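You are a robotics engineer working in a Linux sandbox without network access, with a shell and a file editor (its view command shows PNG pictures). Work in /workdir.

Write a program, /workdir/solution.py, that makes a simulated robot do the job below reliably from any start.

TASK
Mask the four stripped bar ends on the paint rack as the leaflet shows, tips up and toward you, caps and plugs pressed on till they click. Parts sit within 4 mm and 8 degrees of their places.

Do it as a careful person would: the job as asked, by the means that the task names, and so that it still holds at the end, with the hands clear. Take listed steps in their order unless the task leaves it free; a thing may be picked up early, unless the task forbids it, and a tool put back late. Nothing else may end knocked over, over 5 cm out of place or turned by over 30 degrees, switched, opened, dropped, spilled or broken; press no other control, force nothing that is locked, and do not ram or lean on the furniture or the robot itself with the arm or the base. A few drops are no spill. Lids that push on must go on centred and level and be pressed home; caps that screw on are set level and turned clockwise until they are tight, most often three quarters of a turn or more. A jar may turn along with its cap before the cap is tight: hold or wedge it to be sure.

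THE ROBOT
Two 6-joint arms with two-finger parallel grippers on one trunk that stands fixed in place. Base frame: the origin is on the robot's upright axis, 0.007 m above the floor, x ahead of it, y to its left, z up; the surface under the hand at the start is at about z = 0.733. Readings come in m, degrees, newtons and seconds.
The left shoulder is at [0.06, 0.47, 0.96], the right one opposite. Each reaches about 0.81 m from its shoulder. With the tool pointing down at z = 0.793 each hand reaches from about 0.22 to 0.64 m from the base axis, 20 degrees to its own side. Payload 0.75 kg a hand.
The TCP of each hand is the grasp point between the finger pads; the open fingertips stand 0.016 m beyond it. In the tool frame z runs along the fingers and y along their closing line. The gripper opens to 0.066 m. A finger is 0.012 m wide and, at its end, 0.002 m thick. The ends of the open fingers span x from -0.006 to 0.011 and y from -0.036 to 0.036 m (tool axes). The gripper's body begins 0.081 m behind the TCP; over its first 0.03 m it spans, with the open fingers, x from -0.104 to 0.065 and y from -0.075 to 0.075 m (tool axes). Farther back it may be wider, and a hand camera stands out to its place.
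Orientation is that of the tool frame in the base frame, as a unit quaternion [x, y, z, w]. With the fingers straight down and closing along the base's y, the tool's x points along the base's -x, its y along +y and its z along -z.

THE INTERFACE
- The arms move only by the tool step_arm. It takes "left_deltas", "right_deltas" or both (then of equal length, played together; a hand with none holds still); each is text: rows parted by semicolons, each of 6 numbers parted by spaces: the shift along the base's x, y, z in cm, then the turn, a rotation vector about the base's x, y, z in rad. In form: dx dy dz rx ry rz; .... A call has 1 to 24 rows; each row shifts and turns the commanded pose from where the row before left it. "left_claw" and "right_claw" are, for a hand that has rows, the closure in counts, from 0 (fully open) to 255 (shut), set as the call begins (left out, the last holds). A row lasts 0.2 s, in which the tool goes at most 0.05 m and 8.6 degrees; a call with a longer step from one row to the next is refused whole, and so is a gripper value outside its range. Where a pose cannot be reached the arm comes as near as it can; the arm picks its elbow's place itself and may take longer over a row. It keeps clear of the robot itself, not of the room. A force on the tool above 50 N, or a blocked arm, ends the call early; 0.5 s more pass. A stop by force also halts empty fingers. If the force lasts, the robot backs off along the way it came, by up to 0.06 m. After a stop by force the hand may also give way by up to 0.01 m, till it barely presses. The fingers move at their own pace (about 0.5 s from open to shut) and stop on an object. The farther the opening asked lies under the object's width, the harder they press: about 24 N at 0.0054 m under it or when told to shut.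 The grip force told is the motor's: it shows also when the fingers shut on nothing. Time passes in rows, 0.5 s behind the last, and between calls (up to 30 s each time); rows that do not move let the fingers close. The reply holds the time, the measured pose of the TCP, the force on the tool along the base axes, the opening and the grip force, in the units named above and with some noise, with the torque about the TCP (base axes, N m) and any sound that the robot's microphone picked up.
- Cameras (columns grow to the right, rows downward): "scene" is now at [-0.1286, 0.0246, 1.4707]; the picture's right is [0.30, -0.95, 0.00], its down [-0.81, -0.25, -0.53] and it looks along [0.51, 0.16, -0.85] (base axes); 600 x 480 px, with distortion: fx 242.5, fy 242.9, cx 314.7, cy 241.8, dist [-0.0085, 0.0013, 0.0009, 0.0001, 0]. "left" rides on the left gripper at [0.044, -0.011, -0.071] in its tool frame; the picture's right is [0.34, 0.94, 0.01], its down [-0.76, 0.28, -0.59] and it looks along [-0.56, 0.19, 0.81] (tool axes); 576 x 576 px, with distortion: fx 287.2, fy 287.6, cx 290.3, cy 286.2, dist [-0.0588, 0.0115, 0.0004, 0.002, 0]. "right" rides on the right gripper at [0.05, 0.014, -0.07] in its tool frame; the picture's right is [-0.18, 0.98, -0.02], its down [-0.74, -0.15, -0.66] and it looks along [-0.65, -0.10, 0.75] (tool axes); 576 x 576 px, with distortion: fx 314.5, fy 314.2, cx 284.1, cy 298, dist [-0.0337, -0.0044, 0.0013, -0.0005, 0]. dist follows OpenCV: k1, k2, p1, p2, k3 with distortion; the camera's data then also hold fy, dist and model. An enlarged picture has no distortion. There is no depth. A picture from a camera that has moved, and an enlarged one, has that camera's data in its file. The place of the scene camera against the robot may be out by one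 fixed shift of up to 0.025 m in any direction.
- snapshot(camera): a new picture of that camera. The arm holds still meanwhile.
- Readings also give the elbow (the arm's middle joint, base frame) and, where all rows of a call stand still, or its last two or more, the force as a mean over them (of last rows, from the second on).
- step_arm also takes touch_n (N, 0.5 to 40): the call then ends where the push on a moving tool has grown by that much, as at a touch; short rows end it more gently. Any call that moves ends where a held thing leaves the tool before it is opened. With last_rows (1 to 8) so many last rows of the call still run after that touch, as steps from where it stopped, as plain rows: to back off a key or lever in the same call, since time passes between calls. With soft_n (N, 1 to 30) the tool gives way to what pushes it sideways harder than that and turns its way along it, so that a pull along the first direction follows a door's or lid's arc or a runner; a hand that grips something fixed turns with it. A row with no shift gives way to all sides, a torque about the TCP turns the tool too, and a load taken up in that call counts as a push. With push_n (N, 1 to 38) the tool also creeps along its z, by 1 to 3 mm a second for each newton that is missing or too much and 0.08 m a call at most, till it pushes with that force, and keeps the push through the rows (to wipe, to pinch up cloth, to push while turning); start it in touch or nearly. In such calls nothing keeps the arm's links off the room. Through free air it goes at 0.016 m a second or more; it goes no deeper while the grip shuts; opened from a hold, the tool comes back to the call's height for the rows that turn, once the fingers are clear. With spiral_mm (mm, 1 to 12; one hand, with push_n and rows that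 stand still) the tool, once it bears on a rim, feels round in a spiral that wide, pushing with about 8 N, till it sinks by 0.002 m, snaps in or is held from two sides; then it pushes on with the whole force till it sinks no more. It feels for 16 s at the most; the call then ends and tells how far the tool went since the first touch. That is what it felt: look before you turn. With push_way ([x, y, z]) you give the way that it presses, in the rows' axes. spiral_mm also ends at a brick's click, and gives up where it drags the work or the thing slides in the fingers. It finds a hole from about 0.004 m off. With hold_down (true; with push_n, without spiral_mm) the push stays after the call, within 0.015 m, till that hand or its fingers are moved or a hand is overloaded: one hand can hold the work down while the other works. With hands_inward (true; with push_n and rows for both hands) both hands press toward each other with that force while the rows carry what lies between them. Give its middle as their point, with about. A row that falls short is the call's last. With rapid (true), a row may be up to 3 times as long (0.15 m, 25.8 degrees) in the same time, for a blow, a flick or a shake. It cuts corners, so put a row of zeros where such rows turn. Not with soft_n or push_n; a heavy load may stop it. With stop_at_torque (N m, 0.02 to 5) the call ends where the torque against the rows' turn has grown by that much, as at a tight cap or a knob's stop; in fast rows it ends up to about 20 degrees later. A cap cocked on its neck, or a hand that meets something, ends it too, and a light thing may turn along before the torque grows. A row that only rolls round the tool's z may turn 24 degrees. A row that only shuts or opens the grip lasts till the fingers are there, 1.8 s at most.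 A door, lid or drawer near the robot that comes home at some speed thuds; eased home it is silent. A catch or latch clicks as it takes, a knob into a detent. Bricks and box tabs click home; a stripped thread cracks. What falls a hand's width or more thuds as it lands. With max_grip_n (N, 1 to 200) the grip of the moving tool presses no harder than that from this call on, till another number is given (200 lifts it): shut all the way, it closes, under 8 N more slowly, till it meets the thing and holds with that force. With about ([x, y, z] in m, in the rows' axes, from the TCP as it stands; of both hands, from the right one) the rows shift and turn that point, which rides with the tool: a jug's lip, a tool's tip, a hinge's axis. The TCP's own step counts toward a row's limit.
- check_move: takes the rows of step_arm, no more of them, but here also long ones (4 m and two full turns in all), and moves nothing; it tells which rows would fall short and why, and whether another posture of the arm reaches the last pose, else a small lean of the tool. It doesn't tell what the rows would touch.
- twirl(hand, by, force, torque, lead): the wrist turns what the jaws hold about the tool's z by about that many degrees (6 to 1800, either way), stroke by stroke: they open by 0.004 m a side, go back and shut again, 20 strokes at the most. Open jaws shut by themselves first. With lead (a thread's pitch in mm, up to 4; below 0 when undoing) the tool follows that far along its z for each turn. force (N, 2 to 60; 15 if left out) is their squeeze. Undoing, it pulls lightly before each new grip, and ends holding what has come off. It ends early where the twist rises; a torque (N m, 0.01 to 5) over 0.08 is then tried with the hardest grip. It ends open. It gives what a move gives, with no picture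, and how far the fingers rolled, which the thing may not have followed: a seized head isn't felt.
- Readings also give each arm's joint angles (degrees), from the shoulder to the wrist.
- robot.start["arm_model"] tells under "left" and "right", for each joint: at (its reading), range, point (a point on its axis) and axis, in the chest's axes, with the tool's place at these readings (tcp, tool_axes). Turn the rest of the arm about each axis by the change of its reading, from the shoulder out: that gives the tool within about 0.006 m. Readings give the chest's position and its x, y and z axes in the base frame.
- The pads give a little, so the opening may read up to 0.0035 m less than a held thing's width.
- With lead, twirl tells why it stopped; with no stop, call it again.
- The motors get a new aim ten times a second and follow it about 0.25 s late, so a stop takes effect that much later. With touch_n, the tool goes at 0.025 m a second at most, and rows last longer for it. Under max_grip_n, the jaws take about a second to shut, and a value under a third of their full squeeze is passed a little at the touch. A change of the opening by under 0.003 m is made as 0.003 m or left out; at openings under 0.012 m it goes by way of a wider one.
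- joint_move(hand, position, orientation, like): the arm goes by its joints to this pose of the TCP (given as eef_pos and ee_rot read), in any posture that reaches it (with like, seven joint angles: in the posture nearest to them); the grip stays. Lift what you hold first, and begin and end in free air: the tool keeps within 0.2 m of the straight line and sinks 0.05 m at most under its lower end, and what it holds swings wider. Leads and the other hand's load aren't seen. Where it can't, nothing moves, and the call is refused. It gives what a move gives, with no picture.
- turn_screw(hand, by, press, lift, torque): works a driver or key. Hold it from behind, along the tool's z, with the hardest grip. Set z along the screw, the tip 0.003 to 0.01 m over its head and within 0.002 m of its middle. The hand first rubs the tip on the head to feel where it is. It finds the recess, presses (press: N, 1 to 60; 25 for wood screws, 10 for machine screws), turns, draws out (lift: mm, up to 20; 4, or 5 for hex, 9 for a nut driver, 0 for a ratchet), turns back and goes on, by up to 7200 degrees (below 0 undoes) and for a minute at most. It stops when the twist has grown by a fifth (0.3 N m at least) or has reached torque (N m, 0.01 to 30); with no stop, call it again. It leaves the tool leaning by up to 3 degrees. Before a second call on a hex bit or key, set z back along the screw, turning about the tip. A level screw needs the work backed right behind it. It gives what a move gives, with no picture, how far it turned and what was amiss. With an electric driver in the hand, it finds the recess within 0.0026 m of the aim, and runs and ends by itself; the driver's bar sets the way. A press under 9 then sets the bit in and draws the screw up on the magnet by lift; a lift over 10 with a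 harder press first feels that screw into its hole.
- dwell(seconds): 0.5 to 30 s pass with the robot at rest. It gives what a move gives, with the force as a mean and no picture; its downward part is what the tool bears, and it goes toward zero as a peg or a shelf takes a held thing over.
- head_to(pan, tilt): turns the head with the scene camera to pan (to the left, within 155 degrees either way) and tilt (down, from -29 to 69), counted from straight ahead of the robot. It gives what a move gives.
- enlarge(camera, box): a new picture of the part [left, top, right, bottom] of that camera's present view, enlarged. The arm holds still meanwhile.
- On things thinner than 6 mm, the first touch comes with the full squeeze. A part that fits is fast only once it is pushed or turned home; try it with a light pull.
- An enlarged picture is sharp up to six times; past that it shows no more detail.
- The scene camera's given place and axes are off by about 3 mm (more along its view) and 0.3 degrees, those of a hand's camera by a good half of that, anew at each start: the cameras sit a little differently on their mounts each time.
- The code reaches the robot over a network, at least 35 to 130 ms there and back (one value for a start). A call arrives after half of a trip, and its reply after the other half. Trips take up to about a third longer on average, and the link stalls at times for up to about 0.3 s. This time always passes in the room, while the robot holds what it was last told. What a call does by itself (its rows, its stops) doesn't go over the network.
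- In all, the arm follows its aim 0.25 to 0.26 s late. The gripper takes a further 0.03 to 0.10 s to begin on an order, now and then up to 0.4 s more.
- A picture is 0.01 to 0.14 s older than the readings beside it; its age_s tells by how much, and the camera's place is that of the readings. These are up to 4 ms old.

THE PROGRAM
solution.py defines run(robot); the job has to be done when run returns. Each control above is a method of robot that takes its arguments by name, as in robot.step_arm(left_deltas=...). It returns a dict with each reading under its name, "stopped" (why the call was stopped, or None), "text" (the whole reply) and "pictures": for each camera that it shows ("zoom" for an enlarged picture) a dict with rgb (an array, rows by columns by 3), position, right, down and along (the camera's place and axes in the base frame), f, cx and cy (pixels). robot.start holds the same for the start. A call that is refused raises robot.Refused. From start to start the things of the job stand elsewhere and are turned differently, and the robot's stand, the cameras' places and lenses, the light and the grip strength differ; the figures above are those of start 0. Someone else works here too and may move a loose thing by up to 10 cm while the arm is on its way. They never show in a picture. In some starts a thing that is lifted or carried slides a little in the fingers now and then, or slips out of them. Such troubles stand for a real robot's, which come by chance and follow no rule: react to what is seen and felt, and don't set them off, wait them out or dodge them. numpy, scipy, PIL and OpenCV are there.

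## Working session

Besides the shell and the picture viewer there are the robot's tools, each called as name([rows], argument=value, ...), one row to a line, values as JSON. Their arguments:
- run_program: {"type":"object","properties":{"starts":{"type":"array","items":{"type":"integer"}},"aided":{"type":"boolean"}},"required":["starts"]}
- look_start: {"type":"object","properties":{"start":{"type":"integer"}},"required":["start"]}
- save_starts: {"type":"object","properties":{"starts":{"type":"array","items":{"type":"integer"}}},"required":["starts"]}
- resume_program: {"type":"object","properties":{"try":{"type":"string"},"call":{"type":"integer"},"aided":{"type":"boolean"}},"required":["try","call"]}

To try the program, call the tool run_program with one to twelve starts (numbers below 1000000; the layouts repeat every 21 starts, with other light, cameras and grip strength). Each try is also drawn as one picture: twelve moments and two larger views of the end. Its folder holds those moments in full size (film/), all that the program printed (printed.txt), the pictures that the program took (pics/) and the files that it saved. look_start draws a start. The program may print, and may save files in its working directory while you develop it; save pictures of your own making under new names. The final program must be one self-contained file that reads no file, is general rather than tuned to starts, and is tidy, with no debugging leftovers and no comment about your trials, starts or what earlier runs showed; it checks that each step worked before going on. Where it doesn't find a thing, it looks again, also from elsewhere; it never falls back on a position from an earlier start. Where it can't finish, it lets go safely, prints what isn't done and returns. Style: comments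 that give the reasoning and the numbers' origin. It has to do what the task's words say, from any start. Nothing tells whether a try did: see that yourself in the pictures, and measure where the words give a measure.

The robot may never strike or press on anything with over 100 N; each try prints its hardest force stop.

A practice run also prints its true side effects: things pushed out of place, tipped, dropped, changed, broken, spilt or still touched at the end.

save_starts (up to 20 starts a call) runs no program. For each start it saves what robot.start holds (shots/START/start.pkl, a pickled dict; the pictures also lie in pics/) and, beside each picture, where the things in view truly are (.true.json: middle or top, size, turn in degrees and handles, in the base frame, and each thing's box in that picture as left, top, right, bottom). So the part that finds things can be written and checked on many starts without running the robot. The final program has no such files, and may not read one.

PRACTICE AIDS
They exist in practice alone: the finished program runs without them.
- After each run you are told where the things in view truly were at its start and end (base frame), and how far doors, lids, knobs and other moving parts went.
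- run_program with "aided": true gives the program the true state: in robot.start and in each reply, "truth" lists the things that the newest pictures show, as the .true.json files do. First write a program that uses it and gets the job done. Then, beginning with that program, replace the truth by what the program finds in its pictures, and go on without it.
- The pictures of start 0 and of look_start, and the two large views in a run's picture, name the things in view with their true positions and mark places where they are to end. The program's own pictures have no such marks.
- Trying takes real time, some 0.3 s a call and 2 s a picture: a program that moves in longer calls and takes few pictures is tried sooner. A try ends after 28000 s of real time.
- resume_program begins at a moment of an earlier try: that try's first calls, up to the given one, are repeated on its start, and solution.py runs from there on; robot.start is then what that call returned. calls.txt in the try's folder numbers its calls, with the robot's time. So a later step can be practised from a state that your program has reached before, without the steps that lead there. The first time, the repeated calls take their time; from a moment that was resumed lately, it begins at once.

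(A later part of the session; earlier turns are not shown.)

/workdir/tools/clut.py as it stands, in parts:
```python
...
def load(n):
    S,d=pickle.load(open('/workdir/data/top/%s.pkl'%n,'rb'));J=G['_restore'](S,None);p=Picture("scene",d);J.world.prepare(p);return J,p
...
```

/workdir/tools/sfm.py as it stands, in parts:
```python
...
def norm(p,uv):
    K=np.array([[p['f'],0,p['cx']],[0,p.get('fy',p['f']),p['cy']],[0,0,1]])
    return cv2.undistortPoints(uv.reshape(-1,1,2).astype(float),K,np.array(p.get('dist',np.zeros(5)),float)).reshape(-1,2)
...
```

```bash
cd /workdir; export OMP_NUM_THREADS=1; ls runs/051_start1035 runs/051_start1035/film; ls runs/051_start1035/pics | tail -14; python - <<'EOF'
from PIL import Image
print(Image.open('/workdir/runs/051_start1035/film.png').size)
EOF
cat runs/051_start1035/pics/$(ls runs/051_start1035/pics | grep json | tail -1) | cut -c1-600
```

```text
runs/051_start1035:
calls.txt
film
film.png
pics
printed.txt
solution.py

runs/051_start1035/film:
00_0s.png
01_53s.png
02_92s.png
03_148s.png
04_212s.png
05_339s.png
06_470s.png
07_687s.png
08_804s.png
09_992s.png
10_1166s.png
11_1374s.png
974_zoom.json
974_zoom.png
977_zoom.json
977_zoom.png
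978_zoom.json
978_zoom.png
979_zoom.json
979_zoom.png
980_zoom.json
980_zoom.png
981_zoom.json
981_zoom.png
982_zoom.json
982_zoom.png
(1280, 1000)
{"position": [-0.1139, 0.0, 1.4831], "right": [0.0007, -1.0, 0.0], "down": [-0.7658, -0.0005, -0.6431], "along": [0.6431, 0.0004, -0.7658], "f": 1174.7, "cx": -241.3, "cy": 122.1, "age_s": 0.044}
```

View /workdir/runs/051_start1035/film.png

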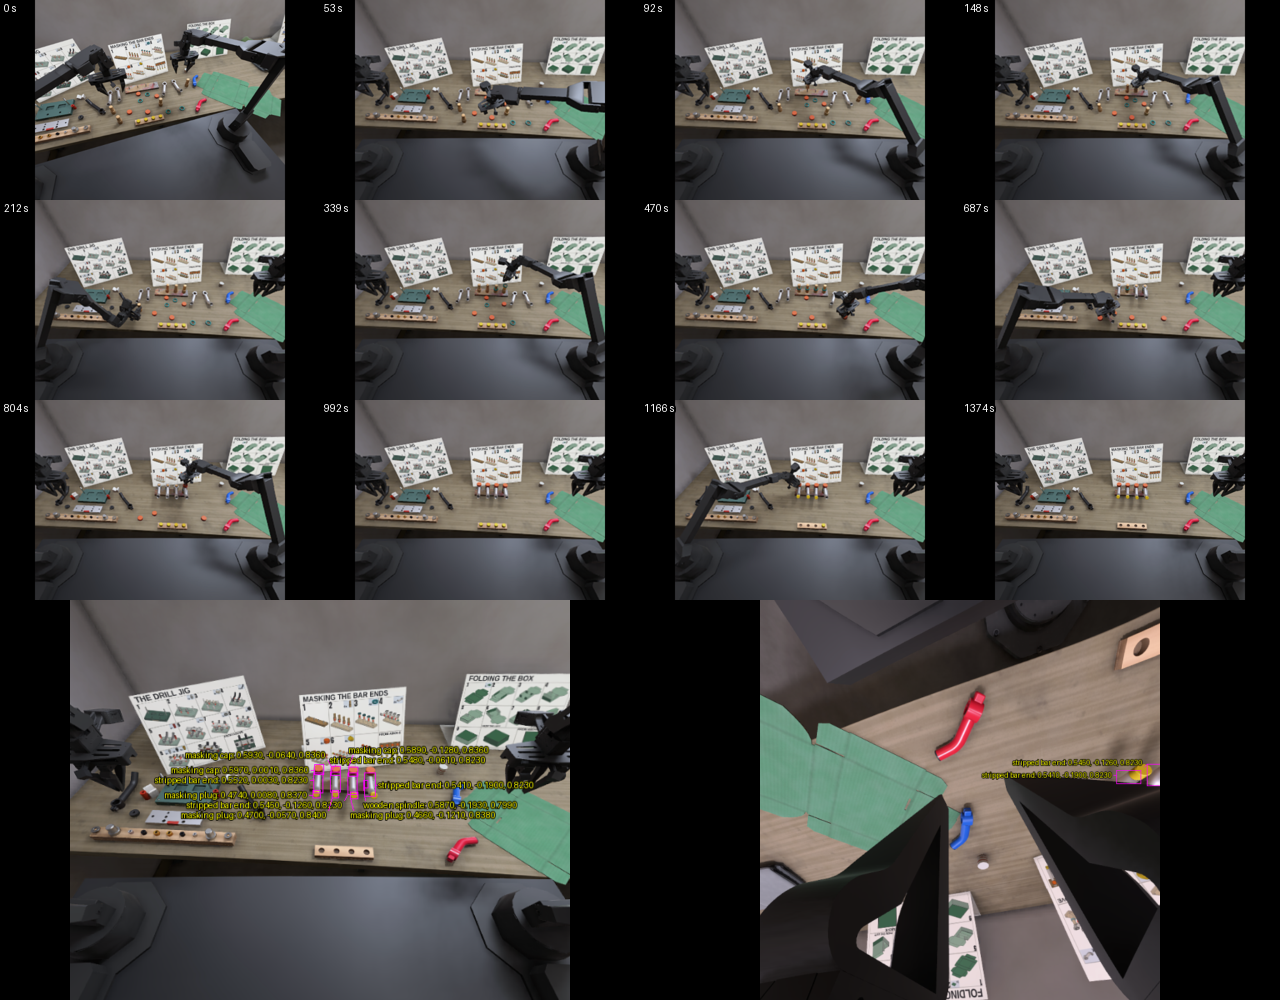

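```bash
cd /workdir; export OMP_NUM_THREADS=1; cat > tools/endpics.py <<'EOF'
import sys,glob,json,numpy as np,cv2
C={1024:(.52,.115,.82),1025:(.55,.073,.819),1026:(.525,.05,.828),1027:(.5,.125,.815),1028:(.55,-.075,.823),1029:(.506,.175,.812),1030:(.518,.11,.813),1031:(.58,.045,.808),1032:(.553,-.113,.822),1033:(.54,-.136,.816),1034:(.58,.12,.815),1035:(.546,-.093,.823)}
T=[]
for s,c in C.items():
    fs=sorted(glob.glob('/workdir/runs/051_start%d/pics/*_zoom.json'%s),key=lambda f:int(f.split('/')[-1].split('_')[0]))
    fs=[f for f in fs if json.load(open(f))['position'][2]>1.4][-6:]
    d=json.load(open(fs[0]));p=np.array(d['position']);a=np.array(c)-[0,0,.01]-p;a/=np.linalg.norm(a);r=np.cross(a,[0,0,1]);r/=np.linalg.norm(r);dn=np.cross(a,r)
    W,H,F=480,290,1400;u,v=np.meshgrid((np.arange(W)-W/2)/F,(np.arange(H)-H/2)/F);ray=a+u[...,None]*r+v[...,None]*dn;out=np.zeros((H,W,3),np.uint8)
    for f in fs:
        d=json.load(open(f));im=cv2.imread(f[:-4]+'png');z=ray@d['along'];x=(d['f']*(ray@d['right'])/z+d['cx']).astype('f4');y=(d['f']*(ray@d['down'])/z+d['cy']).astype('f4')
        m=(x>1)&(y>1)&(x<im.shape[1]-2)&(y<im.shape[0]-2);out[m]=cv2.remap(im,x,y,cv2.INTER_CUBIC)[m]
    cv2.putText(out,str(s),(5,20),0,.7,(255,255,255),2);T.append(out)
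cv2.imwrite('/workdir/tmp/ends_051.png',np.vstack([np.hstack(T[i:i+3]) for i in range(0,12,3)]))
EOF
timeout 100 python tools/endpics.py
```

```text
(no output)
```

View /workdir/tmp/ends_051.png

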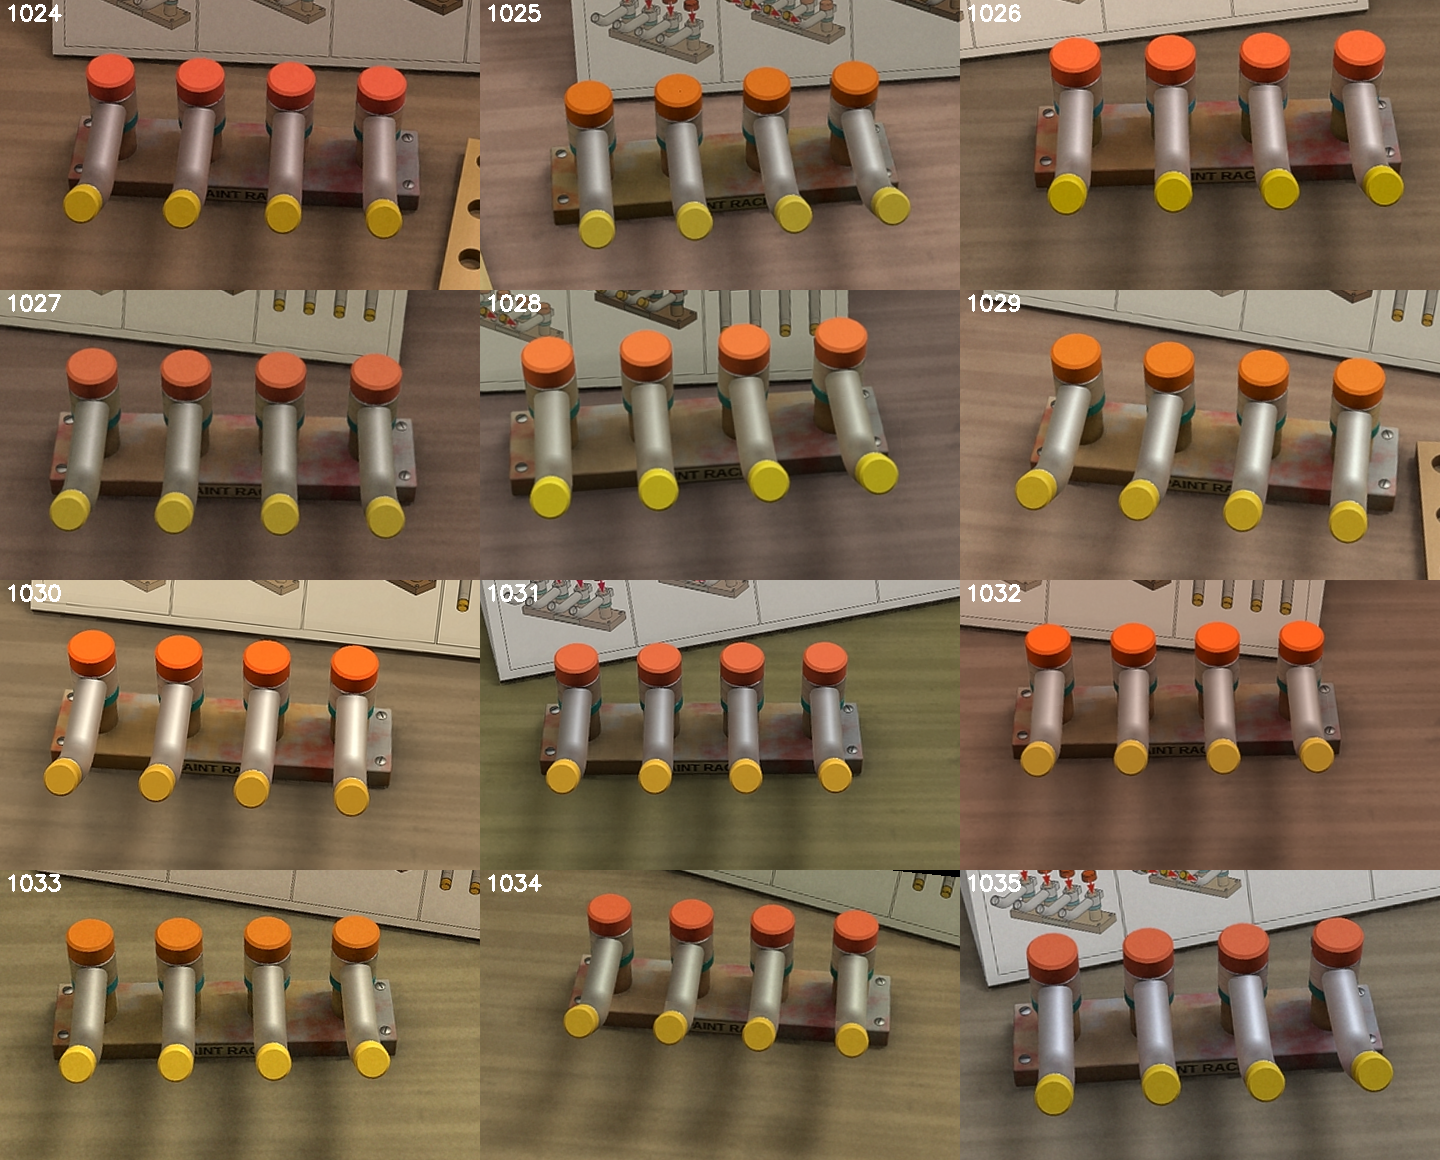

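```bash
cd /workdir; export OMP_NUM_THREADS=1; python - <<'EOF'
import glob,json
for s in (1025,1032):
    fs=sorted(glob.glob('/workdir/runs/051_start%d/pics/*_zoom.json'%s),key=lambda f:int(f.split('/')[-1].split('_')[0]))
    calls=[l.split() for l in open('/workdir/runs/051_start%d/calls.txt'%s) if 'enlarge' in l]
    sc=[json.load(open(f))['position'][2]>1.4 for f in fs];n=[int(f.split('/')[-1].split('_')[0]) for f in fs]
    print(s,len(fs),len(calls),[(n[i-2],n[i-1],n[i],calls[i][1] if len(calls)==len(fs) else '') for i in range(2,len(fs)) if sc[i] and not sc[i-1]])
EOF
cat tools/mont.py
```

```text
1025 231 231 [(175, 180, 183, '259.8'), (326, 336, 339, '478.9'), (427, 430, 434, '615.1'), (522, 524, 530, '753.0'), (561, 564, 568, '807.4'), (607, 609, 618, '883.3'), (732, 742, 745, '1076.4'), (854, 867, 870, '1264.8'), (878, 893, 896, '1305.8'), (904, 913, 916, '1340.6'), (924, 932, 935, '1371.6')]
1032 231 231 [(173, 177, 180, '260.6'), (306, 309, 311, '436.8'), (474, 477, 479, '728.2'), (559, 563, 575, '873.5'), (603, 605, 613, '933.6'), (702, 713, 715, '1102.5'), (826, 839, 842, '1289.3'), (850, 858, 862, '1318.6'), (870, 878, 881, '1351.5'), (889, 896, 899, '1379.2')]
import sys, cv2, numpy as np
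# usage: mont.py out cols scale files...
out=sys.argv[1]; cols=int(sys.argv[2]); sc=float(sys.argv[3]); fs=sys.argv[4:]
ims=[]
for f in fs:
    im=cv2.imread(f); im=cv2.resize(im,None,fx=sc,fy=sc,interpolation=cv2.INTER_AREA if sc<1 else cv2.INTER_CUBIC)
    cv2.putText(im,f.split('/')[-1][:-4],(3,14),0,0.5,(0,255,255),1); ims.append(im)
H=max(i.shape[0] for i in ims); W=max(i.shape[1] for i in ims)
rows=(len(ims)+cols-1)//cols
M=np.zeros((H*rows,W*cols,3),np.uint8)
for k,i in enumerate(ims): M[k//cols*H:k//cols*H+i.shape[0],k%cols*W:k%cols*W+i.shape[1]]=i
cv2.imwrite(out,M)
```

```bash
cd /workdir; export OMP_NUM_THREADS=1; A=runs/051_start1025/pics; B=runs/051_start1032/pics; ls $A | grep png | awk -F_ '$1>=600 && $1<=640' | tr '\n' ' '; echo; ls $B | grep png | awk -F_ '$1>=555 && $1<=630' | tr '\n' ' '; python tools/mont.py tmp/v.png 5 .5 $A/430_zoom.png $A/524_zoom.png $A/607_zoom.png $A/609_zoom.png $A/$(ls $A | grep png | awk -F_ '$1>623' | head -1) $B/559_zoom.png $B/563_zoom.png $B/$(ls $B | grep png | awk -F_ '$1>580' | head -1) $B/603_zoom.png $B/605_zoom.png
```

```text
607_zoom.png 609_zoom.png 618_zoom.png 619_zoom.png 620_zoom.png 621_zoom.png 622_zoom.png 623_zoom.png 626_zoom.png 632_zoom.png 635_zoom.png 638_zoom.png 
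559_zoom.png 563_zoom.png 575_zoom.png 576_zoom.png 577_zoom.png 578_zoom.png 579_zoom.png 580_zoom.png 583_zoom.png 589_zoom.png 591_zoom.png 593_zoom.png 598_zoom.png 603_zoom.png 605_zoom.png 613_zoom.png 614_zoom.png 615_zoom.png 616_zoom.png 617_zoom.png 618_zoom.png 621_zoom.png 627_zoom.png 
```

View /workdir/tmp/v.png

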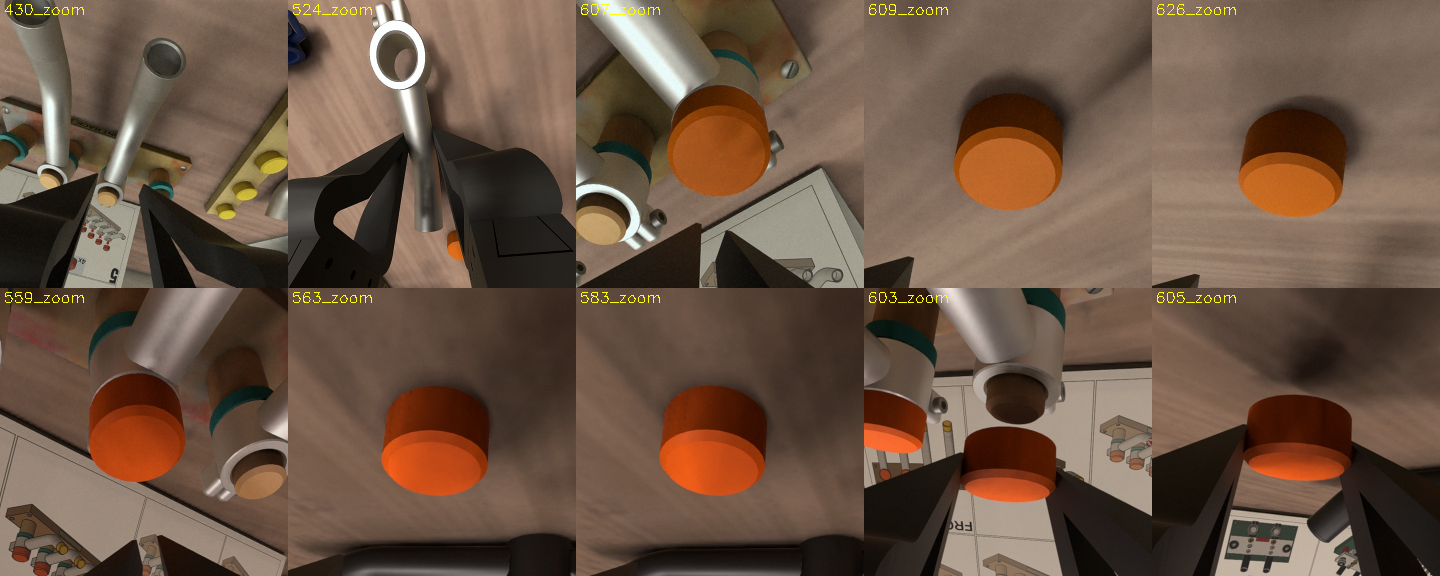

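```bash
cd /workdir; cmp solution.py runs/051_start1035/solution.py && echo same as the last tries; tail -9 solution.py
```

```text
same as the last tries


def run(robot):
    cv2.setNumThreads(1)
    job = Job(robot)
    try:
        job.work()
    finally:
        job.finish()
```

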